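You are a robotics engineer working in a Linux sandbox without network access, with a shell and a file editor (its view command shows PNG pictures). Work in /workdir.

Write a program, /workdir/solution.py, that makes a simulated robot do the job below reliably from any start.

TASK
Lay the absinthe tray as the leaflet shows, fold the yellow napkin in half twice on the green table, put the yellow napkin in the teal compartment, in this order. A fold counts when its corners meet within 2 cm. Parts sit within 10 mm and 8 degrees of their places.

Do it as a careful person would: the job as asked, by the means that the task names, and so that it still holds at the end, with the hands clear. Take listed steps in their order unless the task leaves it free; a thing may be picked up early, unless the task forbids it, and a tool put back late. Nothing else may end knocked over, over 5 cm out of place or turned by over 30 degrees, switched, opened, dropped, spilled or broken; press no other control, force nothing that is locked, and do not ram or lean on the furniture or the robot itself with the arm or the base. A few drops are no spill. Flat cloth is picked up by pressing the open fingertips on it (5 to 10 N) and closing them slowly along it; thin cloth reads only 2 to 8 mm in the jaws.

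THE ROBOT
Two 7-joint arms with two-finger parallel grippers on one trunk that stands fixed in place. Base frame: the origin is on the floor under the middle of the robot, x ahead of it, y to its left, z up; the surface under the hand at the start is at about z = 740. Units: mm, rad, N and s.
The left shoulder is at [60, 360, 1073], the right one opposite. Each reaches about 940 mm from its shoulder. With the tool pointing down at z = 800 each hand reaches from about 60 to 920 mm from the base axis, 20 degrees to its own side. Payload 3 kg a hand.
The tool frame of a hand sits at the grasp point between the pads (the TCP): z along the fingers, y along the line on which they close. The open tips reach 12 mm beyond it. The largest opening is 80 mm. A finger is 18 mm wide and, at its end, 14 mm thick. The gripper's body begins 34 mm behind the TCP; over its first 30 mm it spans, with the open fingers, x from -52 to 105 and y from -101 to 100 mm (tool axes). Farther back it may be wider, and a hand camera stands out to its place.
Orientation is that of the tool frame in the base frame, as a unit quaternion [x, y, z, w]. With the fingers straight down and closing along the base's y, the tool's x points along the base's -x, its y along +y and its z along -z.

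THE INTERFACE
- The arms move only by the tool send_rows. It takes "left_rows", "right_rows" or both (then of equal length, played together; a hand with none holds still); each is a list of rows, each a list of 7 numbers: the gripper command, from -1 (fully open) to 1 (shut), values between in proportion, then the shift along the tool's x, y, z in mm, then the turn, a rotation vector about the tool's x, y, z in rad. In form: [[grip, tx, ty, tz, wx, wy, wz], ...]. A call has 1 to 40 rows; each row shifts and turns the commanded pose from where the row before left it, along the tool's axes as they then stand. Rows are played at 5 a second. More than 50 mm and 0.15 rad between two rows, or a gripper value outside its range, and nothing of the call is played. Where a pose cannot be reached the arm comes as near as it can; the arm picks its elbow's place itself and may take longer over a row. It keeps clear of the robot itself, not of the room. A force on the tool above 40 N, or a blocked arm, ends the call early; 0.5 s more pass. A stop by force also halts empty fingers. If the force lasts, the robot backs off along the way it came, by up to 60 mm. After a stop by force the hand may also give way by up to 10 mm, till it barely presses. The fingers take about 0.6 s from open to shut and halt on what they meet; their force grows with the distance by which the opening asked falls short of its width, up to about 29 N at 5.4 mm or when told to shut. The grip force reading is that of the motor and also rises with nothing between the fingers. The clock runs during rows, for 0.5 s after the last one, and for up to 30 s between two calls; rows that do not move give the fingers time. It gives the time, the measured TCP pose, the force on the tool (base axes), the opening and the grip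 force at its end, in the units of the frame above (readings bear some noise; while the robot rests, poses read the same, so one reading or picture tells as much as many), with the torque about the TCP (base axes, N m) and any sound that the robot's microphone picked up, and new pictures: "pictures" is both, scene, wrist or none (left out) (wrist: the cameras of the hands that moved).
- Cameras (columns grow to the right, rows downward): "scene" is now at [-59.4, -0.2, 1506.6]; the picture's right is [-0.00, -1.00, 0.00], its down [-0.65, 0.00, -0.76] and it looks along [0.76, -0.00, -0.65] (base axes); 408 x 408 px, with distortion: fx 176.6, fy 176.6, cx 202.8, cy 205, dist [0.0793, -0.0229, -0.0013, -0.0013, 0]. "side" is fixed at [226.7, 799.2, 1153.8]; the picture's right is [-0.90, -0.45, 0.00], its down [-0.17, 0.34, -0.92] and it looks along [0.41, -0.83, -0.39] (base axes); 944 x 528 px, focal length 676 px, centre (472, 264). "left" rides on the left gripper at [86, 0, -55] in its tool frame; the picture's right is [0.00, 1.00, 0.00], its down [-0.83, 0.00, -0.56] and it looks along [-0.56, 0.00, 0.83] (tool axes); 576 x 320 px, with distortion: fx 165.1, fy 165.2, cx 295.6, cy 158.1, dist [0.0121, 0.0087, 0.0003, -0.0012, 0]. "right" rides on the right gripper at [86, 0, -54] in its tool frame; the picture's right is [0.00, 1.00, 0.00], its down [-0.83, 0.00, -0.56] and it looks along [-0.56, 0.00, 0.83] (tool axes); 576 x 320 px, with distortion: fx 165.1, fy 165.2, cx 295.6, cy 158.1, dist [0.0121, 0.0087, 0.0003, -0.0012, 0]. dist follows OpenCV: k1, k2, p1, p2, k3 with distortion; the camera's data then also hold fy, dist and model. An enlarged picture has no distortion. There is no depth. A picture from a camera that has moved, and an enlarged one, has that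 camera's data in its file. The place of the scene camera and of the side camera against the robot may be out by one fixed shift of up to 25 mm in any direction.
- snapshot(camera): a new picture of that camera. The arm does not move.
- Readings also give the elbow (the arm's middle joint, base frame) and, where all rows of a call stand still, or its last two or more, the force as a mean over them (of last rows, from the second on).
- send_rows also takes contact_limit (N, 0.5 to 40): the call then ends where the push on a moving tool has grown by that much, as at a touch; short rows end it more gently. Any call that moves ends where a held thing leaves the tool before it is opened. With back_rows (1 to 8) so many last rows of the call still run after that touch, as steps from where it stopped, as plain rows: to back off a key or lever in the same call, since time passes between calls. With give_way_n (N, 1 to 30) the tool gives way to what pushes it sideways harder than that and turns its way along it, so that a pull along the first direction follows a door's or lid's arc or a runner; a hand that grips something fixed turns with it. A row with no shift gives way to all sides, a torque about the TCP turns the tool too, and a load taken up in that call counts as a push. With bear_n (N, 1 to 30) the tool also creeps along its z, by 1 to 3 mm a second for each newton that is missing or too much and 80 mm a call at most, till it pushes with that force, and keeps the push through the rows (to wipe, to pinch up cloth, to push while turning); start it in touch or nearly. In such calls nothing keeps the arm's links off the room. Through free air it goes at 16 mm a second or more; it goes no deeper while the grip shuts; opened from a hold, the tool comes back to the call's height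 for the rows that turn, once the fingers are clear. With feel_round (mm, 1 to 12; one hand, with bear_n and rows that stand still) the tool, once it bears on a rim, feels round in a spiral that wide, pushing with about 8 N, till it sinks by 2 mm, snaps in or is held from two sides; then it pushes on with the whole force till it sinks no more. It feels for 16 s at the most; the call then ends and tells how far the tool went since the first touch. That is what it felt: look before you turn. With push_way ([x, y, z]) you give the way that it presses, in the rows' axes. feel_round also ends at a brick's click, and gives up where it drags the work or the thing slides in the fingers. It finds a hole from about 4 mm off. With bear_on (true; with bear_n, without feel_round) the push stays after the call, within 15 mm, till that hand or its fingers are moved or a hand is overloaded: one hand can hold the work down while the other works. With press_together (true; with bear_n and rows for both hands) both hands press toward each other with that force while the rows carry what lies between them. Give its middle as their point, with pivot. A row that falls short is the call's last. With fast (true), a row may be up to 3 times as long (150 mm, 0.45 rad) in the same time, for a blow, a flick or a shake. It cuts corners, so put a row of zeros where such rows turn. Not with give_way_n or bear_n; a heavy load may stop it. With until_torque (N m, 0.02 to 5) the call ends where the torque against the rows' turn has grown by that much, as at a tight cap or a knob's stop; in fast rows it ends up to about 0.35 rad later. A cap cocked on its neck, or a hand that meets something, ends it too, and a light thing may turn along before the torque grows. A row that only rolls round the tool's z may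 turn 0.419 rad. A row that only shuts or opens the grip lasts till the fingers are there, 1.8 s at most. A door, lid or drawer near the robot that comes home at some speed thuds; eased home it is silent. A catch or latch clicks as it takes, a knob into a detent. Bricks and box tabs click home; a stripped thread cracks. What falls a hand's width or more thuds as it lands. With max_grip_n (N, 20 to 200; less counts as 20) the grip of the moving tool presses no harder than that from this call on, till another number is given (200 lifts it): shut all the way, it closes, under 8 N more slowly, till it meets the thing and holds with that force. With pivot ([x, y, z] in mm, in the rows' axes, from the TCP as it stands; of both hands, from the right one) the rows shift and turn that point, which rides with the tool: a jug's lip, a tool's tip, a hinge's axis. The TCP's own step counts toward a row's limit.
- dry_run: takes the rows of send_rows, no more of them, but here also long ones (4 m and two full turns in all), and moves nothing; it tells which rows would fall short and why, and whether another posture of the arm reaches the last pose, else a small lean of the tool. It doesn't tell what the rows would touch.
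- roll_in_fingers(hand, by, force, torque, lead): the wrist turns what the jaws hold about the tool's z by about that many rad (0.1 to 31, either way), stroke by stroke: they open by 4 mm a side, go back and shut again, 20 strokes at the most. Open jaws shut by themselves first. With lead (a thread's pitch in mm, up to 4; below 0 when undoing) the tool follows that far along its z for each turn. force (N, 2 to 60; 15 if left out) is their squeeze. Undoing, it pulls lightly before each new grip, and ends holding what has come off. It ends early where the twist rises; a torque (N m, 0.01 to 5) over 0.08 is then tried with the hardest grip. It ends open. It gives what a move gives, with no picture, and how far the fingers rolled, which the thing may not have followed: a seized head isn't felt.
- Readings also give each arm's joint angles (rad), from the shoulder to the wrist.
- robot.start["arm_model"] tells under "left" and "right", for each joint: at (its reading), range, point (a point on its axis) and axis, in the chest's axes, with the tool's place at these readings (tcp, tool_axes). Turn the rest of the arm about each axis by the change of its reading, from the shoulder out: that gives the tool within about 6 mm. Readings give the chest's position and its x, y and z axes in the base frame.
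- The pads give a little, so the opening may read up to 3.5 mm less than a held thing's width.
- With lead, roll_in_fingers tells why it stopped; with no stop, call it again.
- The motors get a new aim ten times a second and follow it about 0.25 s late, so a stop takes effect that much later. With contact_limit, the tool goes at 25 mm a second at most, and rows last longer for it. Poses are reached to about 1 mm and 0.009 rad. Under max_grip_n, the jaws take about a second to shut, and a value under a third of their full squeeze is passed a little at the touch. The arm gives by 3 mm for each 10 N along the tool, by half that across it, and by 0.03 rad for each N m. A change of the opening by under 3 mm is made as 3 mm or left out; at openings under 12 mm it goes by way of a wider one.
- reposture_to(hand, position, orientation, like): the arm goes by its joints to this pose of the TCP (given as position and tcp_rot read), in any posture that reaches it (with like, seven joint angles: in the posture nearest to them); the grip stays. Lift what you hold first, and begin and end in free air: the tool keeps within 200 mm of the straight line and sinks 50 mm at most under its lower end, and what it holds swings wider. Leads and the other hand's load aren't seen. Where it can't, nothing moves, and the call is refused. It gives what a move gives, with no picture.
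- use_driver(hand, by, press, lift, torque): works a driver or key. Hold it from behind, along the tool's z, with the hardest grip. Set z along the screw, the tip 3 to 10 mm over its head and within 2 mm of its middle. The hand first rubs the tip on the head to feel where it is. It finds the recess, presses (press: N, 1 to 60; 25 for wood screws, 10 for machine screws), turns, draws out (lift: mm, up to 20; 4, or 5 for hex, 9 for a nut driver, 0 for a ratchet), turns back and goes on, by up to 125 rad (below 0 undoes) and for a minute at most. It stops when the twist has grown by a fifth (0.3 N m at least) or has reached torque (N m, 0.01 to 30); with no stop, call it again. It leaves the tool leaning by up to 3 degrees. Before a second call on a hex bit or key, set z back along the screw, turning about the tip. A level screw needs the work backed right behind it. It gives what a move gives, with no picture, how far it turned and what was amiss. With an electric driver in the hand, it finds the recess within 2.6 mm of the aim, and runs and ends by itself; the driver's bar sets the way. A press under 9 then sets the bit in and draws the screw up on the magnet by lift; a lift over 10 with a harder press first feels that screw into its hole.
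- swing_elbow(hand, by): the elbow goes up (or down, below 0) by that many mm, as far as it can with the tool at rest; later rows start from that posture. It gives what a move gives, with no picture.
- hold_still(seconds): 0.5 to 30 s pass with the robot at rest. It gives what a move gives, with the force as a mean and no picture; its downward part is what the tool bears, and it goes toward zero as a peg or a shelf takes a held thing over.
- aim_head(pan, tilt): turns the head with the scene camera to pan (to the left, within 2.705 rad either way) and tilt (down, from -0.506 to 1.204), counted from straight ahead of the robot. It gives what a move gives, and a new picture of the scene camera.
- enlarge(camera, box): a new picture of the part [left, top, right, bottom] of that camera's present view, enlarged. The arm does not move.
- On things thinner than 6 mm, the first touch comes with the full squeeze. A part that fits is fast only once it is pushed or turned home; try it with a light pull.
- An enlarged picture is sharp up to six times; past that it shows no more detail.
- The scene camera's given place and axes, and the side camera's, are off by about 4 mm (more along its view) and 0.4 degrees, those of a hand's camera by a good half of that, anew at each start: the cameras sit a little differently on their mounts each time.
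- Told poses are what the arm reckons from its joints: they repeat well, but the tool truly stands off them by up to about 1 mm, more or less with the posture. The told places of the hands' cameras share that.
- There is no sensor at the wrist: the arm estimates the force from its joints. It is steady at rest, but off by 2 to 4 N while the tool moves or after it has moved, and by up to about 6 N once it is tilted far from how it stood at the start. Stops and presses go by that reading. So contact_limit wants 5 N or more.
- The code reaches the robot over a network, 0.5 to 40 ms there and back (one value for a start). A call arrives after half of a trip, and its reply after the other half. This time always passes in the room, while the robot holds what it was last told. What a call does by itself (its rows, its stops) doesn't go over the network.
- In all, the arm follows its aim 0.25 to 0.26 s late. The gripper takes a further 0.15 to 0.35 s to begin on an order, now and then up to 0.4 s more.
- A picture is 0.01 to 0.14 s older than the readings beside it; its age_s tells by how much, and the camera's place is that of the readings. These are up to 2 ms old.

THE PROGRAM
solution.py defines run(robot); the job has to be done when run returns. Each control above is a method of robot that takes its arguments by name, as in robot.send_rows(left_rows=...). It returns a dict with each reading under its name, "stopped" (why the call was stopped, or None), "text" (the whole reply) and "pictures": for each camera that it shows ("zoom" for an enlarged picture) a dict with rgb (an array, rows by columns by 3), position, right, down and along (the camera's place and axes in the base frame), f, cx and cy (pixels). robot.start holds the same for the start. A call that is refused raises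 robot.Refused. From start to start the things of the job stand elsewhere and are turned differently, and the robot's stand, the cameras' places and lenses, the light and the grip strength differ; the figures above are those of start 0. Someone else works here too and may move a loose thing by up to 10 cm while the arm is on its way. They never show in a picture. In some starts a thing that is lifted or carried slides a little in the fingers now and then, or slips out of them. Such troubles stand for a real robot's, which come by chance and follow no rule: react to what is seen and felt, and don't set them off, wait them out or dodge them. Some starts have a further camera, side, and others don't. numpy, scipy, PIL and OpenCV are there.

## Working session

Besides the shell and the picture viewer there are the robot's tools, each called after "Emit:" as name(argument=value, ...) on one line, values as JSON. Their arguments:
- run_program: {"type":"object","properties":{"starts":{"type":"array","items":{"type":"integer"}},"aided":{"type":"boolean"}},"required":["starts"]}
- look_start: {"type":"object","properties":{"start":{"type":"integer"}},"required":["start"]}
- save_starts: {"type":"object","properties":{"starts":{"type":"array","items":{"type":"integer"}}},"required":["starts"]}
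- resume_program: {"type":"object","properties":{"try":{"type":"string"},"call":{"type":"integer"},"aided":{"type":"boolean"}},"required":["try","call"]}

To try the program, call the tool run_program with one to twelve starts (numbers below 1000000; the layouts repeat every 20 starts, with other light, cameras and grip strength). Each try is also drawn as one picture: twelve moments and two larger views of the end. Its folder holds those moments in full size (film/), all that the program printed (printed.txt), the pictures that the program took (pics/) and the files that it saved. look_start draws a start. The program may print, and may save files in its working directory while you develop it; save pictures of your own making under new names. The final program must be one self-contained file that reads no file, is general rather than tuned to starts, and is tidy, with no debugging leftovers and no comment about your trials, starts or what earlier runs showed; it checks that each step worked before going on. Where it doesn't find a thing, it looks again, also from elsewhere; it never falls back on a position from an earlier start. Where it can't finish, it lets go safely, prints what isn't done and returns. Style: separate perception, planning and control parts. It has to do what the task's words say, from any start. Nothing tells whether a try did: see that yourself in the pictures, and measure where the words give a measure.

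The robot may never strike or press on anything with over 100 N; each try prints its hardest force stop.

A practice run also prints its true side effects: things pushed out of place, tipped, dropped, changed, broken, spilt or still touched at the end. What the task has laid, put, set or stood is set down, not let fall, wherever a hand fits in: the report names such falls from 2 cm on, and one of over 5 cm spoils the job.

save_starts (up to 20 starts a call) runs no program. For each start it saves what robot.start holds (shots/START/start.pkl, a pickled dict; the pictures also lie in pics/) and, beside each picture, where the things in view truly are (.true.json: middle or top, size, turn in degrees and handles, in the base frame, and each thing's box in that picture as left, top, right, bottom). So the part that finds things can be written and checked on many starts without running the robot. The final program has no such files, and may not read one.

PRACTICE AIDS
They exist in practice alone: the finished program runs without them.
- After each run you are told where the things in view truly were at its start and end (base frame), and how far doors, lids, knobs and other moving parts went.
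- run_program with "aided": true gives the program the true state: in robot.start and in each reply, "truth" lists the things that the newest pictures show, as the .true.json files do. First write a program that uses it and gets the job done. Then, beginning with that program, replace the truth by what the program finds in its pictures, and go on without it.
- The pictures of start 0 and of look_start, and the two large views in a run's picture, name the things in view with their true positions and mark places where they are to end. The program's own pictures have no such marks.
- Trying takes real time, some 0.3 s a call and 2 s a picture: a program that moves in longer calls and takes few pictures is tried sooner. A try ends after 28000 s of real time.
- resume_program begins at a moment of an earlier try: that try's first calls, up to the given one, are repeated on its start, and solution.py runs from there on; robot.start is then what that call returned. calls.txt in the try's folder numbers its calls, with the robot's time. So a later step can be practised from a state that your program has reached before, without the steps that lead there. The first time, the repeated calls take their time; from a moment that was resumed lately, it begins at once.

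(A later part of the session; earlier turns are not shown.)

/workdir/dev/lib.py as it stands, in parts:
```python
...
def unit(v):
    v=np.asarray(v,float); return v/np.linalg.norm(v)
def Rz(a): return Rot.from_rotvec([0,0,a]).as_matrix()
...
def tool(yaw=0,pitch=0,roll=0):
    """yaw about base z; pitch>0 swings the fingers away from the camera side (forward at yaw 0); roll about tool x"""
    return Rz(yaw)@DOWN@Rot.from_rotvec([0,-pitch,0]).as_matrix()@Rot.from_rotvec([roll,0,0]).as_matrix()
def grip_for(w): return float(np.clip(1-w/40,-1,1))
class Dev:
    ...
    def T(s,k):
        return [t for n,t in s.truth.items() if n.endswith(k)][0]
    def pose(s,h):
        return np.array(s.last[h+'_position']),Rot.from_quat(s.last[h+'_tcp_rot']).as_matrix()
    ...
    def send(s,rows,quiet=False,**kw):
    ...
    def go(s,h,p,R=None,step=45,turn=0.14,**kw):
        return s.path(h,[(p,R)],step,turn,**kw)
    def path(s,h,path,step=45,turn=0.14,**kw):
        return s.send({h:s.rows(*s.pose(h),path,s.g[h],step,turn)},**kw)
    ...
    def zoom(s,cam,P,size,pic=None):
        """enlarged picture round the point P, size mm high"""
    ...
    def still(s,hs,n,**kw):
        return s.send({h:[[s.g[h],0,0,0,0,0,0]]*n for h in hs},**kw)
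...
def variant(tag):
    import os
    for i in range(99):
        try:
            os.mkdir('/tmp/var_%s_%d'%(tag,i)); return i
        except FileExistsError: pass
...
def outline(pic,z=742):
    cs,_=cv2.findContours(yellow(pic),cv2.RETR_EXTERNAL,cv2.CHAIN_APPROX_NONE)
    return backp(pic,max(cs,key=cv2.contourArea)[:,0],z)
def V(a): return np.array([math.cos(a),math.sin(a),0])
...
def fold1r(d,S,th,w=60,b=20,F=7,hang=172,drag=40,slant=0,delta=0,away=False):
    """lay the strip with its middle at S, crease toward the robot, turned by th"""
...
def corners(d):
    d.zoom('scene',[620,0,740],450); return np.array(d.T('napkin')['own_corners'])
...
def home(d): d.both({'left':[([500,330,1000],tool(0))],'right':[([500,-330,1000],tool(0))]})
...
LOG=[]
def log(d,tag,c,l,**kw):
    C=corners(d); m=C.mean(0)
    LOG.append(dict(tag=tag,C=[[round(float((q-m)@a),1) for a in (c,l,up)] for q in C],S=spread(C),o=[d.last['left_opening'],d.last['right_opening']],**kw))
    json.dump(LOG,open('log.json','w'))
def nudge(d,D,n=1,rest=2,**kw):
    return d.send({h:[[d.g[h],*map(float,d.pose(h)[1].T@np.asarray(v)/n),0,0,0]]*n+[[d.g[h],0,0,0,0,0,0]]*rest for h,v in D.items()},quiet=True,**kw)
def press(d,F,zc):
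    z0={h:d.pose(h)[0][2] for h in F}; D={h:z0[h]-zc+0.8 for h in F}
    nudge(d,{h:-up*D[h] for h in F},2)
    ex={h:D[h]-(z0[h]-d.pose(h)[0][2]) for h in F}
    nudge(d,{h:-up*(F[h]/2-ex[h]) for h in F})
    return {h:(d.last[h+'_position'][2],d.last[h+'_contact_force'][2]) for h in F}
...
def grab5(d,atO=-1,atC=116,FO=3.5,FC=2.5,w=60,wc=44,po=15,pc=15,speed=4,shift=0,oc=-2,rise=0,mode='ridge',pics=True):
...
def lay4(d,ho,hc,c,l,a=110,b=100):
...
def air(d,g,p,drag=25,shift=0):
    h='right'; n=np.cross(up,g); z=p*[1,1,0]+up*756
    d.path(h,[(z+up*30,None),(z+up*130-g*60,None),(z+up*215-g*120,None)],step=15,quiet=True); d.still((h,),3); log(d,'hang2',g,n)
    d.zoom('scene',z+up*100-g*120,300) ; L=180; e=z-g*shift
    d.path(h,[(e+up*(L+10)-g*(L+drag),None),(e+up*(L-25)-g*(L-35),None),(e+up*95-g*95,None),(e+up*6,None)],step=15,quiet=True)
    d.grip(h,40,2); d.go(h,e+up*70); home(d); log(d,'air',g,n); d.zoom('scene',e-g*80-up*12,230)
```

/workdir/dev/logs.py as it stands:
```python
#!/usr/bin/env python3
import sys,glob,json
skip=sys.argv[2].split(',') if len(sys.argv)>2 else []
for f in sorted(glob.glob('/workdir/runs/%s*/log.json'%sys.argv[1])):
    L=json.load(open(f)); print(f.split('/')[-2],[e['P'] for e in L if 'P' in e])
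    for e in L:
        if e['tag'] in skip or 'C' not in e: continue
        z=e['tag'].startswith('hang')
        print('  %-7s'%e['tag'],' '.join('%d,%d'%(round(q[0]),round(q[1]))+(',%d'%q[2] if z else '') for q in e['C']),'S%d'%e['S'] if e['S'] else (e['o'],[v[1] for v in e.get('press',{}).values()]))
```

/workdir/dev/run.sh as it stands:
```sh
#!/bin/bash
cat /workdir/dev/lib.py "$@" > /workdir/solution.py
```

Emit:
run_program(starts=[19,39,59,79,99,119,139,159,179,199,219,239], aided=true)

```text
start 19: the program ran to its end; ended at 110 s after 62 calls; force stops 0; side effects: none; picture: runs/030_start19/film.png
truly, at the start (base frame, mm): walnut serving tray middle [637.0, -381.0, 751.0], turned -22.0 degrees; corked water carafe middle [810.0, 212.0, 794.0], turned 175.0 degrees; green-rimmed saucer middle [526.0, 243.0, 749.0], turned -25.0 degrees; absinthe glass middle [634.0, 485.0, 803.0], turned 75.0 degrees; slotted spoon middle [543.0, 376.0, 760.0], turned 177.0 degrees; sugar cube middle [776.0, 412.0, 748.0], turned 60.0 degrees; yellow napkin middle [616.0, 4.0, 740.0], its own corners [[453.0, 154.0, 741.0], [466.0, -148.0, 741.0], [770.0, -141.0, 741.0], [756.0, 162.0, 741.0]], 100% lying open; green table top [770.0, 0.0, 740.0], turned -90.0 degrees; teal compartment top [612.0, -442.0, 746.0], turned -22.0 degrees; spoon rest middle [562.0, 375.0, 749.0], turned -93.0 degrees; leaflet middle [983.0, -56.0, 873.0], turned -81.0 degrees
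truly, at the end (base frame, mm): walnut serving tray middle [637.0, -381.0, 751.0], turned -22.0 degrees; corked water carafe middle [810.0, 212.0, 794.0], turned 175.0 degrees; green-rimmed saucer middle [526.0, 243.0, 749.0], turned -25.0 degrees; absinthe glass middle [634.0, 485.0, 803.0], turned 75.0 degrees; slotted spoon middle [543.0, 376.0, 760.0], turned 177.0 degrees; sugar cube middle [776.0, 412.0, 748.0], turned 60.0 degrees; yellow napkin middle [605.0, 40.0, 753.0], its own corners [[531.0, 45.0, 741.0], [504.0, 48.0, 754.0], [495.0, 39.0, 749.0], [530.0, 46.0, 740.0]], 26% lying open; green table top [770.0, 0.0, 740.0], turned -90.0 degrees; teal compartment top [612.0, -442.0, 746.0], turned -22.0 degrees; spoon rest middle [562.0, 375.0, 749.0], turned -93.0 degrees

start 39: the program ran to its end; ended at 130 s after 62 calls; force stops 0; side effects: none; picture: runs/030_start39/film.png
truly, at the start (base frame, mm): walnut serving tray middle [637.0, -380.0, 751.0], turned -22.0 degrees; corked water carafe middle [810.0, 212.0, 794.0], turned 175.0 degrees; green-rimmed saucer middle [526.0, 243.0, 749.0], turned -25.0 degrees; absinthe glass middle [634.0, 485.0, 803.0], turned 75.0 degrees; slotted spoon middle [543.0, 376.0, 760.0], turned 177.0 degrees; sugar cube middle [776.0, 413.0, 748.0], turned 60.0 degrees; yellow napkin middle [616.0, 4.0, 740.0], its own corners [[453.0, 154.0, 741.0], [466.0, -148.0, 741.0], [770.0, -140.0, 741.0], [756.0, 162.0, 741.0]], 100% lying open; green table top [770.0, 0.0, 740.0], turned -90.0 degrees; teal compartment top [612.0, -442.0, 746.0], turned -22.0 degrees; spoon rest middle [562.0, 375.0, 749.0], turned -93.0 degrees; leaflet middle [983.0, -55.0, 873.0], turned -81.0 degrees
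truly, at the end (base frame, mm): walnut serving tray middle [637.0, -380.0, 751.0], turned -22.0 degrees; corked water carafe middle [810.0, 212.0, 794.0], turned 175.0 degrees; green-rimmed saucer middle [526.0, 243.0, 749.0], turned -25.0 degrees; absinthe glass middle [634.0, 485.0, 803.0], turned 75.0 degrees; slotted spoon middle [543.0, 376.0, 760.0], turned 177.0 degrees; sugar cube middle [776.0, 413.0, 748.0], turned 60.0 degrees; yellow napkin middle [618.0, 34.0, 754.0], its own corners [[532.0, 26.0, 741.0], [526.0, 24.0, 743.0], [524.0, 15.0, 741.0], [522.0, 23.0, 741.0]], 23% lying open; green table top [770.0, 0.0, 740.0], turned -90.0 degrees; teal compartment top [612.0, -442.0, 746.0], turned -22.0 degrees; spoon rest middle [562.0, 375.0, 749.0], turned -93.0 degrees
SHORT right [-1. -1. -5.] []

start 59: the program ran to its end; ended at 129 s after 63 calls; force stops 0; side effects: none; picture: runs/030_start59/film.png
truly, at the start (base frame, mm): walnut serving tray middle [637.0, -381.0, 751.0], turned -22.0 degrees; corked water carafe middle [810.0, 212.0, 794.0], turned 175.0 degrees; green-rimmed saucer middle [526.0, 243.0, 749.0], turned -25.0 degrees; absinthe glass middle [634.0, 485.0, 803.0], turned 75.0 degrees; slotted spoon middle [543.0, 376.0, 760.0], turned 177.0 degrees; sugar cube middle [776.0, 412.0, 748.0], turned 60.0 degrees; yellow napkin middle [616.0, 4.0, 740.0], its own corners [[453.0, 154.0, 741.0], [466.0, -148.0, 741.0], [770.0, -141.0, 741.0], [756.0, 162.0, 741.0]], 100% lying open; green table top [770.0, 0.0, 740.0], turned -90.0 degrees; teal compartment top [612.0, -442.0, 746.0], turned -22.0 degrees; spoon rest middle [562.0, 375.0, 749.0], turned -93.0 degrees
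truly, at the end (base frame, mm): walnut serving tray middle [637.0, -381.0, 751.0], turned -22.0 degrees; corked water carafe middle [810.0, 212.0, 794.0], turned 175.0 degrees; green-rimmed saucer middle [526.0, 243.0, 749.0], turned -25.0 degrees; absinthe glass middle [634.0, 485.0, 803.0], turned 75.0 degrees; slotted spoon middle [543.0, 376.0, 760.0], turned 177.0 degrees; sugar cube middle [776.0, 412.0, 748.0], turned 60.0 degrees; yellow napkin middle [614.0, 32.0, 751.0], its own corners [[509.0, 31.0, 741.0], [521.0, 31.0, 744.0], [520.0, 25.0, 742.0], [523.0, 20.0, 742.0]], 24% lying open; green table top [770.0, 0.0, 740.0], turned -90.0 degrees; teal compartment top [612.0, -442.0, 746.0], turned -22.0 degrees; spoon rest middle [562.0, 375.0, 749.0], turned -93.0 degrees

start 79: the program ran to its end; ended at 119 s after 62 calls; force stops 0; side effects: none; picture: runs/030_start79/film.png
truly, at the start (base frame, mm): walnut serving tray middle [637.0, -381.0, 751.0], turned -22.0 degrees; corked water carafe middle [810.0, 212.0, 794.0], turned 175.0 degrees; green-rimmed saucer middle [526.0, 243.0, 749.0], turned -25.0 degrees; absinthe glass middle [634.0, 485.0, 803.0], turned 75.0 degrees; slotted spoon middle [543.0, 376.0, 760.0], turned 177.0 degrees; sugar cube middle [776.0, 412.0, 748.0], turned 60.0 degrees; yellow napkin middle [616.0, 4.0, 740.0], its own corners [[453.0, 154.0, 741.0], [466.0, -148.0, 741.0], [770.0, -141.0, 741.0], [756.0, 162.0, 741.0]], 100% lying open; green table top [770.0, 0.0, 740.0], turned -90.0 degrees; teal compartment top [612.0, -442.0, 746.0], turned -22.0 degrees; spoon rest middle [562.0, 375.0, 749.0], turned -93.0 degrees
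truly, at the end (base frame, mm): walnut serving tray middle [637.0, -381.0, 751.0], turned -22.0 degrees; corked water carafe middle [810.0, 212.0, 794.0], turned 175.0 degrees; green-rimmed saucer middle [526.0, 243.0, 749.0], turned -25.0 degrees; absinthe glass middle [634.0, 485.0, 803.0], turned 75.0 degrees; slotted spoon middle [543.0, 376.0, 760.0], turned 177.0 degrees; sugar cube middle [776.0, 412.0, 748.0], turned 60.0 degrees; yellow napkin middle [617.0, 38.0, 755.0], its own corners [[546.0, 61.0, 741.0], [514.0, 34.0, 741.0], [513.0, 26.0, 741.0], [553.0, 40.0, 741.0]], 23% lying open; green table top [770.0, 0.0, 740.0], turned -90.0 degrees; teal compartment top [612.0, -442.0, 746.0], turned -22.0 degrees; spoon rest middle [562.0, 375.0, 749.0], turned -93.0 degrees

start 99: the program ran to its end; ended at 116 s after 62 calls; force stops 0; side effects: none; picture: runs/030_start99/film.png
truly, at the start (base frame, mm): walnut serving tray middle [637.0, -380.0, 751.0], turned -22.0 degrees; corked water carafe middle [810.0, 212.0, 794.0], turned 175.0 degrees; green-rimmed saucer middle [526.0, 243.0, 749.0], turned -25.0 degrees; absinthe glass middle [634.0, 485.0, 803.0], turned 75.0 degrees; slotted spoon middle [543.0, 376.0, 760.0], turned 177.0 degrees; sugar cube middle [776.0, 413.0, 748.0], turned 60.0 degrees; yellow napkin middle [616.0, 4.0, 740.0], its own corners [[453.0, 154.0, 741.0], [466.0, -148.0, 741.0], [770.0, -140.0, 741.0], [756.0, 162.0, 741.0]], 100% lying open; green table top [770.0, 0.0, 740.0], turned -90.0 degrees; teal compartment top [612.0, -442.0, 746.0], turned -22.0 degrees; spoon rest middle [562.0, 375.0, 749.0], turned -93.0 degrees
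truly, at the end (base frame, mm): walnut serving tray middle [637.0, -380.0, 751.0], turned -22.0 degrees; corked water carafe middle [810.0, 212.0, 794.0], turned 175.0 degrees; green-rimmed saucer middle [526.0, 243.0, 749.0], turned -25.0 degrees; absinthe glass middle [634.0, 485.0, 803.0], turned 75.0 degrees; slotted spoon middle [543.0, 376.0, 760.0], turned 177.0 degrees; sugar cube middle [776.0, 413.0, 748.0], turned 60.0 degrees; yellow napkin middle [611.0, 25.0, 754.0], its own corners [[536.0, 12.0, 741.0], [516.0, 35.0, 746.0], [503.0, 22.0, 741.0], [524.0, 6.0, 741.0]], 23% lying open; green table top [770.0, 0.0, 740.0], turned -90.0 degrees; teal compartment top [612.0, -442.0, 746.0], turned -22.0 degrees; spoon rest middle [562.0, 375.0, 749.0], turned -93.0 degrees
SHORT right [1. 0. 5.] []

start 119: the program ran to its end; ended at 117 s after 63 calls; force stops 0; side effects: none; picture: runs/030_start119/film.png
truly, at the start (base frame, mm): walnut serving tray middle [637.0, -381.0, 751.0], turned -22.0 degrees; corked water carafe middle [810.0, 212.0, 794.0], turned 175.0 degrees; green-rimmed saucer middle [526.0, 243.0, 749.0], turned -25.0 degrees; absinthe glass middle [634.0, 485.0, 803.0], turned 75.0 degrees; slotted spoon middle [543.0, 376.0, 760.0], turned 177.0 degrees; sugar cube middle [776.0, 412.0, 748.0], turned 60.0 degrees; yellow napkin middle [616.0, 4.0, 740.0], its own corners [[453.0, 154.0, 741.0], [466.0, -148.0, 741.0], [770.0, -141.0, 741.0], [756.0, 162.0, 741.0]], 100% lying open; green table top [770.0, 0.0, 740.0], turned -90.0 degrees; teal compartment top [612.0, -442.0, 746.0], turned -22.0 degrees; spoon rest middle [562.0, 375.0, 749.0], turned -93.0 degrees
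truly, at the end (base frame, mm): walnut serving tray middle [637.0, -381.0, 751.0], turned -22.0 degrees; corked water carafe middle [810.0, 212.0, 794.0], turned 175.0 degrees; green-rimmed saucer middle [526.0, 243.0, 749.0], turned -25.0 degrees; absinthe glass middle [634.0, 485.0, 803.0], turned 75.0 degrees; slotted spoon middle [543.0, 376.0, 760.0], turned 177.0 degrees; sugar cube middle [776.0, 412.0, 748.0], turned 60.0 degrees; yellow napkin middle [619.0, 22.0, 751.0], its own corners [[509.0, 29.0, 741.0], [526.0, 2.0, 745.0], [530.0, -10.0, 743.0], [546.0, 6.0, 740.0]], 25% lying open; green table top [770.0, 0.0, 740.0], turned -90.0 degrees; teal compartment top [612.0, -442.0, 746.0], turned -22.0 degrees; spoon rest middle [562.0, 375.0, 749.0], turned -93.0 degrees
STOP stopped in row 15 (right hand): the held thing left the tool; the commanded pose is now th

start 139: the program ran to its end; ended at 110 s after 62 calls; force stops 0; side effects: none; picture: runs/030_start139/film.png
truly, at the start (base frame, mm): walnut serving tray middle [637.0, -380.0, 751.0], turned -22.0 degrees; corked water carafe middle [810.0, 212.0, 794.0], turned 175.0 degrees; green-rimmed saucer middle [526.0, 243.0, 749.0], turned -25.0 degrees; absinthe glass middle [634.0, 485.0, 803.0], turned 75.0 degrees; slotted spoon middle [543.0, 376.0, 760.0], turned 177.0 degrees; sugar cube middle [776.0, 413.0, 748.0], turned 60.0 degrees; yellow napkin middle [616.0, 4.0, 740.0], its own corners [[453.0, 154.0, 741.0], [466.0, -148.0, 741.0], [770.0, -140.0, 741.0], [756.0, 162.0, 741.0]], 100% lying open; green table top [770.0, 0.0, 740.0], turned -90.0 degrees; teal compartment top [612.0, -442.0, 746.0], turned -22.0 degrees; spoon rest middle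 [562.0, 375.0, 749.0], turned -93.0 degrees
truly, at the end (base frame, mm): walnut serving tray middle [637.0, -380.0, 751.0], turned -22.0 degrees; corked water carafe middle [810.0, 212.0, 794.0], turned 175.0 degrees; green-rimmed saucer middle [526.0, 243.0, 749.0], turned -25.0 degrees; absinthe glass middle [634.0, 485.0, 803.0], turned 75.0 degrees; slotted spoon middle [543.0, 376.0, 760.0], turned 177.0 degrees; sugar cube middle [776.0, 413.0, 748.0], turned 60.0 degrees; yellow napkin middle [624.0, 30.0, 748.0], its own corners [[533.0, 31.0, 741.0], [519.0, 17.0, 742.0], [522.0, 20.0, 741.0], [534.0, 22.0, 741.0]], 28% lying open; green table top [770.0, 0.0, 740.0], turned -90.0 degrees; teal compartment top [612.0, -442.0, 746.0], turned -22.0 degrees; spoon rest middle [562.0, 375.0, 749.0], turned -93.0 degrees

start 159: the program ran to its end; ended at 115 s after 63 calls; force stops 0; side effects: none; picture: runs/030_start159/film.png
truly, at the start (base frame, mm): walnut serving tray middle [637.0, -381.0, 751.0], turned -22.0 degrees; corked water carafe middle [810.0, 212.0, 794.0], turned 175.0 degrees; green-rimmed saucer middle [526.0, 243.0, 749.0], turned -25.0 degrees; absinthe glass middle [634.0, 485.0, 803.0], turned 75.0 degrees; slotted spoon middle [543.0, 376.0, 760.0], turned 177.0 degrees; sugar cube middle [776.0, 412.0, 748.0], turned 60.0 degrees; yellow napkin middle [616.0, 4.0, 740.0], its own corners [[453.0, 154.0, 741.0], [466.0, -148.0, 741.0], [770.0, -141.0, 741.0], [756.0, 162.0, 741.0]], 100% lying open; green table top [770.0, 0.0, 740.0], turned -90.0 degrees; teal compartment top [612.0, -442.0, 746.0], turned -22.0 degrees; spoon rest middle [562.0, 375.0, 749.0], turned -93.0 degrees
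truly, at the end (base frame, mm): walnut serving tray middle [637.0, -381.0, 751.0], turned -22.0 degrees; corked water carafe middle [810.0, 212.0, 794.0], turned 175.0 degrees; green-rimmed saucer middle [526.0, 243.0, 749.0], turned -25.0 degrees; absinthe glass middle [634.0, 485.0, 803.0], turned 75.0 degrees; slotted spoon middle [543.0, 376.0, 760.0], turned 177.0 degrees; sugar cube middle [776.0, 412.0, 748.0], turned 60.0 degrees; yellow napkin middle [543.0, -34.0, 755.0], its own corners [[554.0, 65.0, 741.0], [439.0, -64.0, 741.0], [526.0, -22.0, 742.0], [555.0, 65.0, 741.0]], 28% lying open; green table top [770.0, 0.0, 740.0], turned -90.0 degrees; teal compartment top [612.0, -442.0, 746.0], turned -22.0 degrees; spoon rest middle [562.0, 375.0, 749.0], turned -93.0 degrees

start 179: the program ran to its end; ended at 125 s after 62 calls; force stops 0; side effects: none; picture: runs/030_start179/film.png
truly, at the start (base frame, mm): walnut serving tray middle [637.0, -381.0, 751.0], turned -22.0 degrees; corked water carafe middle [810.0, 212.0, 794.0], turned 175.0 degrees; green-rimmed saucer middle [526.0, 243.0, 749.0], turned -25.0 degrees; absinthe glass middle [634.0, 485.0, 803.0], turned 75.0 degrees; slotted spoon middle [543.0, 376.0, 760.0], turned 177.0 degrees; sugar cube middle [776.0, 412.0, 748.0], turned 60.0 degrees; yellow napkin middle [616.0, 4.0, 740.0], its own corners [[453.0, 154.0, 741.0], [466.0, -148.0, 741.0], [770.0, -141.0, 741.0], [756.0, 162.0, 741.0]], 100% lying open; green table top [770.0, 0.0, 740.0], turned -90.0 degrees; teal compartment top [612.0, -442.0, 746.0], turned -22.0 degrees; spoon rest middle [562.0, 375.0, 749.0], turned -93.0 degrees
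truly, at the end (base frame, mm): walnut serving tray middle [637.0, -381.0, 751.0], turned -22.0 degrees; corked water carafe middle [810.0, 212.0, 794.0], turned 175.0 degrees; green-rimmed saucer middle [526.0, 243.0, 749.0], turned -25.0 degrees; absinthe glass middle [634.0, 485.0, 803.0], turned 75.0 degrees; slotted spoon middle [543.0, 376.0, 760.0], turned 177.0 degrees; sugar cube middle [776.0, 412.0, 748.0], turned 60.0 degrees; yellow napkin middle [613.0, 35.0, 745.0], its own corners [[510.0, 38.0, 741.0], [515.0, 28.0, 745.0], [515.0, 25.0, 742.0], [515.0, 29.0, 741.0]], 27% lying open; green table top [770.0, 0.0, 740.0], turned -90.0 degrees; teal compartment top [612.0, -442.0, 746.0], turned -22.0 degrees; spoon rest middle [562.0, 375.0, 749.0], turned -93.0 degrees

start 199: the program ran to its end; ended at 122 s after 62 calls; force stops 0; side effects: none; picture: runs/030_start199/film.png
truly, at the start (base frame, mm): walnut serving tray middle [637.0, -381.0, 751.0], turned -22.0 degrees; corked water carafe middle [810.0, 212.0, 794.0], turned 175.0 degrees; green-rimmed saucer middle [526.0, 243.0, 749.0], turned -25.0 degrees; absinthe glass middle [634.0, 485.0, 803.0], turned 75.0 degrees; slotted spoon middle [543.0, 376.0, 760.0], turned 177.0 degrees; sugar cube middle [776.0, 412.0, 748.0], turned 60.0 degrees; yellow napkin middle [616.0, 4.0, 740.0], its own corners [[453.0, 154.0, 741.0], [466.0, -148.0, 741.0], [770.0, -141.0, 741.0], [756.0, 162.0, 741.0]], 100% lying open; green table top [770.0, 0.0, 740.0], turned -90.0 degrees; teal compartment top [612.0, -442.0, 746.0], turned -22.0 degrees; spoon rest middle [562.0, 375.0, 749.0], turned -93.0 degrees
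truly, at the end (base frame, mm): walnut serving tray middle [637.0, -381.0, 751.0], turned -22.0 degrees; corked water carafe middle [810.0, 212.0, 794.0], turned 175.0 degrees; green-rimmed saucer middle [526.0, 243.0, 749.0], turned -25.0 degrees; absinthe glass middle [634.0, 485.0, 803.0], turned 75.0 degrees; slotted spoon middle [543.0, 376.0, 760.0], turned 177.0 degrees; sugar cube middle [776.0, 412.0, 748.0], turned 60.0 degrees; yellow napkin middle [606.0, 27.0, 742.0], its own corners [[501.0, 45.0, 741.0], [507.0, 24.0, 743.0], [508.0, 25.0, 742.0], [505.0, 34.0, 742.0]], 29% lying open; green table top [770.0, 0.0, 740.0], turned -90.0 degrees; teal compartment top [612.0, -442.0, 746.0], turned -22.0 degrees; spoon rest middle [562.0, 375.0, 749.0], turned -93.0 degrees

start 219: the program ran to its end; ended at 112 s after 62 calls; force stops 0; side effects: none; picture: runs/030_start219/film.png
truly, at the start (base frame, mm): walnut serving tray middle [637.0, -381.0, 751.0], turned -22.0 degrees; corked water carafe middle [810.0, 212.0, 794.0], turned 175.0 degrees; green-rimmed saucer middle [526.0, 243.0, 749.0], turned -25.0 degrees; absinthe glass middle [634.0, 485.0, 803.0], turned 75.0 degrees; slotted spoon middle [543.0, 376.0, 760.0], turned 177.0 degrees; sugar cube middle [776.0, 412.0, 748.0], turned 60.0 degrees; yellow napkin middle [616.0, 4.0, 740.0], its own corners [[453.0, 154.0, 741.0], [466.0, -148.0, 741.0], [770.0, -141.0, 741.0], [756.0, 162.0, 741.0]], 100% lying open; green table top [770.0, 0.0, 740.0], turned -90.0 degrees; teal compartment top [612.0, -442.0, 746.0], turned -22.0 degrees; spoon rest middle [562.0, 375.0, 749.0], turned -93.0 degrees; leaflet middle [983.0, -56.0, 873.0], turned -81.0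 degrees
truly, at the end (base frame, mm): walnut serving tray middle [637.0, -381.0, 751.0], turned -22.0 degrees; corked water carafe middle [810.0, 212.0, 794.0], turned 175.0 degrees; green-rimmed saucer middle [526.0, 243.0, 749.0], turned -25.0 degrees; absinthe glass middle [634.0, 485.0, 803.0], turned 75.0 degrees; slotted spoon middle [543.0, 376.0, 760.0], turned 177.0 degrees; sugar cube middle [776.0, 412.0, 748.0], turned 60.0 degrees; yellow napkin middle [591.0, 34.0, 754.0], its own corners [[496.0, 80.0, 741.0], [537.0, 66.0, 743.0], [534.0, 107.0, 744.0], [491.0, 43.0, 741.0]], 22% lying open; green table top [770.0, 0.0, 740.0], turned -90.0 degrees; teal compartment top [612.0, -442.0, 746.0], turned -22.0 degrees; spoon rest middle [562.0, 375.0, 749.0], turned -93.0 degrees

start 239: the program ran to its end; ended at 123 s after 62 calls; force stops 0; side effects: none; picture: runs/030_start239/film.png
truly, at the start (base frame, mm): walnut serving tray middle [637.0, -381.0, 751.0], turned -22.0 degrees; corked water carafe middle [810.0, 212.0, 794.0], turned 175.0 degrees; green-rimmed saucer middle [526.0, 243.0, 749.0], turned -25.0 degrees; absinthe glass middle [634.0, 485.0, 803.0], turned 75.0 degrees; slotted spoon middle [543.0, 376.0, 760.0], turned 177.0 degrees; sugar cube middle [776.0, 412.0, 748.0], turned 60.0 degrees; yellow napkin middle [616.0, 4.0, 740.0], its own corners [[453.0, 154.0, 741.0], [466.0, -148.0, 741.0], [770.0, -141.0, 741.0], [756.0, 162.0, 741.0]], 100% lying open; green table top [770.0, 0.0, 740.0], turned -90.0 degrees; teal compartment top [612.0, -442.0, 746.0], turned -22.0 degrees; spoon rest middle [562.0, 375.0, 749.0], turned -93.0 degrees
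truly, at the end (base frame, mm): walnut serving tray middle [637.0, -381.0, 751.0], turned -22.0 degrees; corked water carafe middle [810.0, 212.0, 794.0], turned 175.0 degrees; green-rimmed saucer middle [526.0, 243.0, 749.0], turned -25.0 degrees; absinthe glass middle [634.0, 485.0, 803.0], turned 75.0 degrees; slotted spoon middle [543.0, 376.0, 760.0], turned 177.0 degrees; sugar cube middle [776.0, 412.0, 748.0], turned 60.0 degrees; yellow napkin middle [585.0, 21.0, 753.0], its own corners [[480.0, 52.0, 741.0], [518.0, 10.0, 754.0], [513.0, -10.0, 766.0], [474.0, -14.0, 743.0]], 25% lying open; green table top [770.0, 0.0, 740.0], turned -90.0 degrees; teal compartment top [612.0, -442.0, 746.0], turned -22.0 degrees; spoon rest middle [562.0, 375.0, 749.0], turned -93.0 degrees
```

```bash
cd /workdir; dev/logs.py 030 f1,lay
```

```text
030_start119 [[128, 4, 8, [28, 70]], [5.9, [1.1, -1.8]]]
  shut    -29,-14 28,-3 28,-5 -32,-15 ([2.9, 2.6], [11.6, 5.2])
  hang    6,-8,0 -10,3,1 -3,8,0 7,-2,0 S19
  free    7,-9 -6,2 -3,6 2,2 S17
  hang2   -8,17,-14 0,-10,12 3,-14,7 4,6,-4 S39
  air     -18,23 -2,-5 2,-17 18,-1 S44
030_start139 [[128, 4, 8, [42, 44]], [3.3, [2.8, -3.1]]]
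  shut    -31,-15 24,3 25,0 -32,-15 ([3.1, 1.9], [10.3, 5.6])
  hang    8,-6,0 -8,5,1 -7,8,-1 7,-7,0 S20
  free    8,-1 -8,-5 -3,0 4,5 S16
  hang2   7,7,0 -8,-5,0 -5,-2,0 6,0,0 S18
  air     6,8 -8,-5 -5,-2 7,-1 S19
030_start159 [[128, 1, 4, [42, 44]], [25.8, [1.1, -2.3]]]
  shut    -17,-2 -18,15 -16,14 -22,-5 ([0.0, 0.0], [3.3, 2.8])
  hang    156,-12,0 -148,6,0 -150,12,0 142,-7,0 S305
  free    156,-12 -148,6 -150,12 142,-7 S305
  hang2   -33,16,-50 27,-48,59 38,8,41 -32,25,-50 S145
  air     -46,45 58,-93 34,1 -46,46 S173
030_start179 [[128, 2, 7, [42, 44]], [9.7, [2.6, -2.6]]]
  shut    -30,-14 28,-6 29,-9 -34,-13 ([3.2, 3.0], [6.1, 5.2])
  hang    6,-5,0 -8,2,2 -3,5,0 5,-2,0 S16
  free    6,-7 -6,0 -3,3 3,3 S14
  hang2   -4,8,-1 1,-2,2 1,-5,0 1,-1,-1 S14
  air     -4,8 1,-2 1,-5 1,-1 S14
030_start19 [[116, 4, 8, [28, 70]], [9.7, [1.5, -2.3]]]
  shut    -32,-17 28,-9 29,-13 -33,-20 ([3.7, 2.0], [6.3, 4.6])
  hang    12,-3,-1 -13,7,2 -11,4,-1 12,-8,0 S28
  free    19,0 -18,-2 -20,-4 19,6 S40
  hang2   10,10,5 -7,1,2 -12,-3,-8 10,-8,0 S28
  air     16,2 -11,2 -19,-8 15,3 S37
030_start199 [[116, 4, 8, [42, 44]], [16.4, [0.7, -1.4]]]
  shut    -27,-11 24,0 28,-2 -27,-10 ([4.0, 2.8], [5.7, 2.8])
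  hang    7,-6,-1 -9,3,1 -3,7,0 5,-4,0 S18
  free    6,-10 -7,4 -2,6 2,1 S20
  hang2   -5,13,-1 2,-8,1 3,-7,0 0,2,0 S21
  air     -5,13 2,-8 3,-7 0,2 S21
030_start219 [[116, 2, 7, [42, 44]], [2.9, [2.9, -0.9]]]
  shut    -34,-16 28,-11 26,-12 -29,-15 ([2.7, 1.9], [5.1, 3.1])
  hang    9,-1,0 -10,4,3 -7,5,-2 8,-8,0 S22
  free    21,-6 -8,-1 -11,1 -2,6 S32
  hang2   37,8,-42 -38,-21,50 -31,20,37 32,-8,-45 S122
  air     -19,6 23,-8 19,33 -23,-31 S77
030_start239 [[116, 1, 4, [42, 44]], [6.0, [1.2, -3.3]]]
  shut    -34,-21 28,-10 26,-12 -31,-23 ([2.4, 1.9], [2.3, 4.2])
  hang    12,-4,1 -11,8,1 -10,3,-3 9,-7,0 S26
  free    9,-3 -6,1 -8,-2 5,5 S17
  hang2   13,34,-34 -24,-28,46 -4,-20,32 15,14,-44 S108
  air     -15,43 22,0 16,-20 -23,-23 S74
030_start39 [[128, 2, 7, [28, 70]], [9.5, [-0.4, -0.6]]]
  shut    -30,-14 28,-7 31,-10 -33,-14 ([3.9, 2.8], [7.7, 2.4])
  hang    7,-6,0 -8,4,1 -6,5,0 7,-3,-1 S17
  free    7,-8 -6,0 -3,4 2,4 S15
  hang2   10,11,-26 -5,0,14 -4,-6,9 -2,-5,2 S45
  air     6,4 0,2 -2,-7 -4,1 S13
030_start59 [[128, 1, 4, [28, 70]], [5.2, [3.4, -0.9]]]
  shut    -29,-14 23,0 26,-2 -29,-13 ([3.1, 1.9], [5.0, 5.0])
  hang    7,-4,-1 -8,4,1 -6,5,0 7,-6,0 S17
  free    6,-1 -7,-4 -4,1 4,4 S13
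  hang2   -6,-6,-18 4,6,11 2,3,6 0,-3,1 S32
  air     -9,5 3,4 2,-2 4,-7 S17
030_start79 [[116, 1, 4, [28, 70]], [7.8, [3.8, -3.1]]]
  shut    -32,-17 26,-8 28,-12 -33,-19 ([3.4, 1.9], [2.9, 5.2])
  hang    13,-4,-1 -13,3,2 -12,8,-1 12,-7,0 S27
  free    20,-6 -18,-1 -21,3 19,5 S41
  hang2   50,23,-33 -27,-9,16 -26,-9,9 3,-4,7 S96
  air     12,22 -17,-8 -17,-16 21,2 S48
030_start99 [[116, 2, 7, [28, 70]], [8.3, [2.7, 0.9]]]
  shut    -34,-18 26,-6 27,-10 -34,-18 ([3.6, 1.9], [7.6, 3.1])
  hang    9,-4,-1 -10,4,2 -7,7,-1 8,-7,0 S21
  free    8,0 -9,-4 -7,0 7,4 S18
  hang2   2,-5,-12 0,20,15 -1,5,-4 0,-21,1 S43
  air     16,-7 -4,16 -17,3 4,-13 S34
```

```bash
cd /workdir; SL=-6,-5,-3,-1 dev/mont.py 030_start119,030_start39,030_start59,030_start99,030_start79 4 390
```

```text
(1560, 1090)
```

View /tmp/m.png

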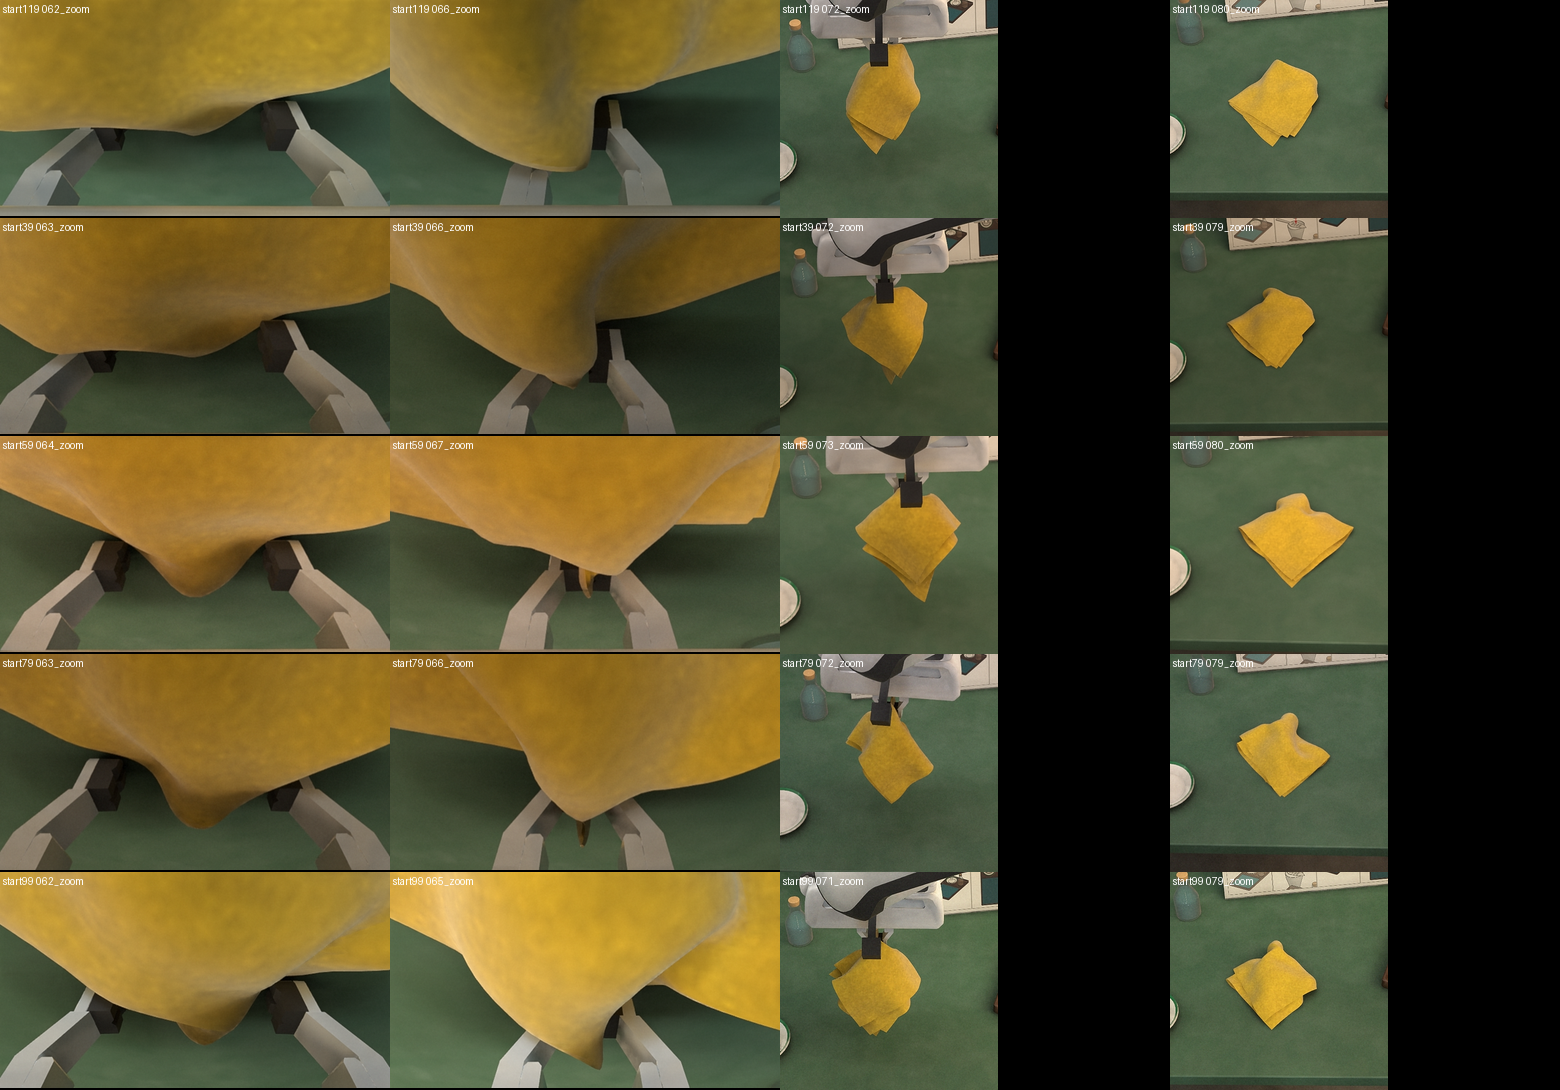

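```bash
cd /workdir; cat >> dev/lib.py <<'E'
def regrip2(d,dist,F=4,gap=10,turn=0,anchor=1):
    h='right'; C=corners(d); t=C.mean(0); m=np.array(d.T('napkin')['centre']); g=m-t; g[2]=0; g=unit(g); R=tool(math.atan2(g[1],g[0])+math.pi/2)
    w=dist+gap; d.g[h]=grip_for(w); k=t+g*205; k[2]=741
    d.go(h,k+up*150,R); O=outline(d.zoom(h,k-g*30,260),745); s=(O-t)@g; tip=O[s>s.max()-4].mean(0)
    g=tip-t; g[2]=0; g=unit(g); n=np.cross(up,g); g0=g
    if turn: g=Rz(math.pi/4)@g; tip=tip+np.cross(up,g)*turn
    R=tool(math.atan2(g[1],g[0])+math.pi/2); p=tip+g*(gap-w/2); p[2]=741
    d.path(h,[(p+up*60,R),(p+up*26,R)],step=25); nudge(d,{h:-up*5}); P=press(d,{h:F},754); d.zoom(h,p,110)
    k=int(w/4); sh=R.T@(-g)*(w/2/k)*anchor
    r=d.send({h:[[float(x),*map(float,sh),0,0,0] for x in np.linspace(d.g[h],1,k+1)[1:]]+[[1,0,0,0,0,0,0]]*3},quiet=True)
    if r['stopped']: d.still((h,),4)
    d.zoom(h,p,110); nudge(d,{h:up*F/2},rest=0); LOG.append(dict(tag='re',P=(P[h],d.last['right_opening'],bool(r['stopped'])))); return g0,d.pose(h)[0]
E
sed -i 's/L=180; e=z-g\*shift/L=175; e=z-g*shift/' dev/lib.py
cat > dev/e24.py <<'E'
def run(robot):
    d=Dev(robot); d.zoom('scene',[650,0,740],380); H=('left','right')
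    v=variant('e24'); P=dict(rise=25,wc=46,FC=3,atC=[128,136][v%2],atO=3,FO=7,oc=-5); G=[(35,4),(50,4),(35,8),(50,8),(35,6,10,25),(35,6,10,0,0)][v//2]
    front=d.T('table')['top'][0]-350
    fold1r(d,[front+165,0],math.radians(-45),away=True); home(d)
    log(d,'f1',V(math.pi/4),V(-math.pi/4),P=(P['atC'],G))
    lay4(d,*grab5(d,pics=False,**P),a=150,b=60)
    air(d,*regrip2(d,*G))
E
dev/run.sh dev/e24.py
```

```text
(no output)
```

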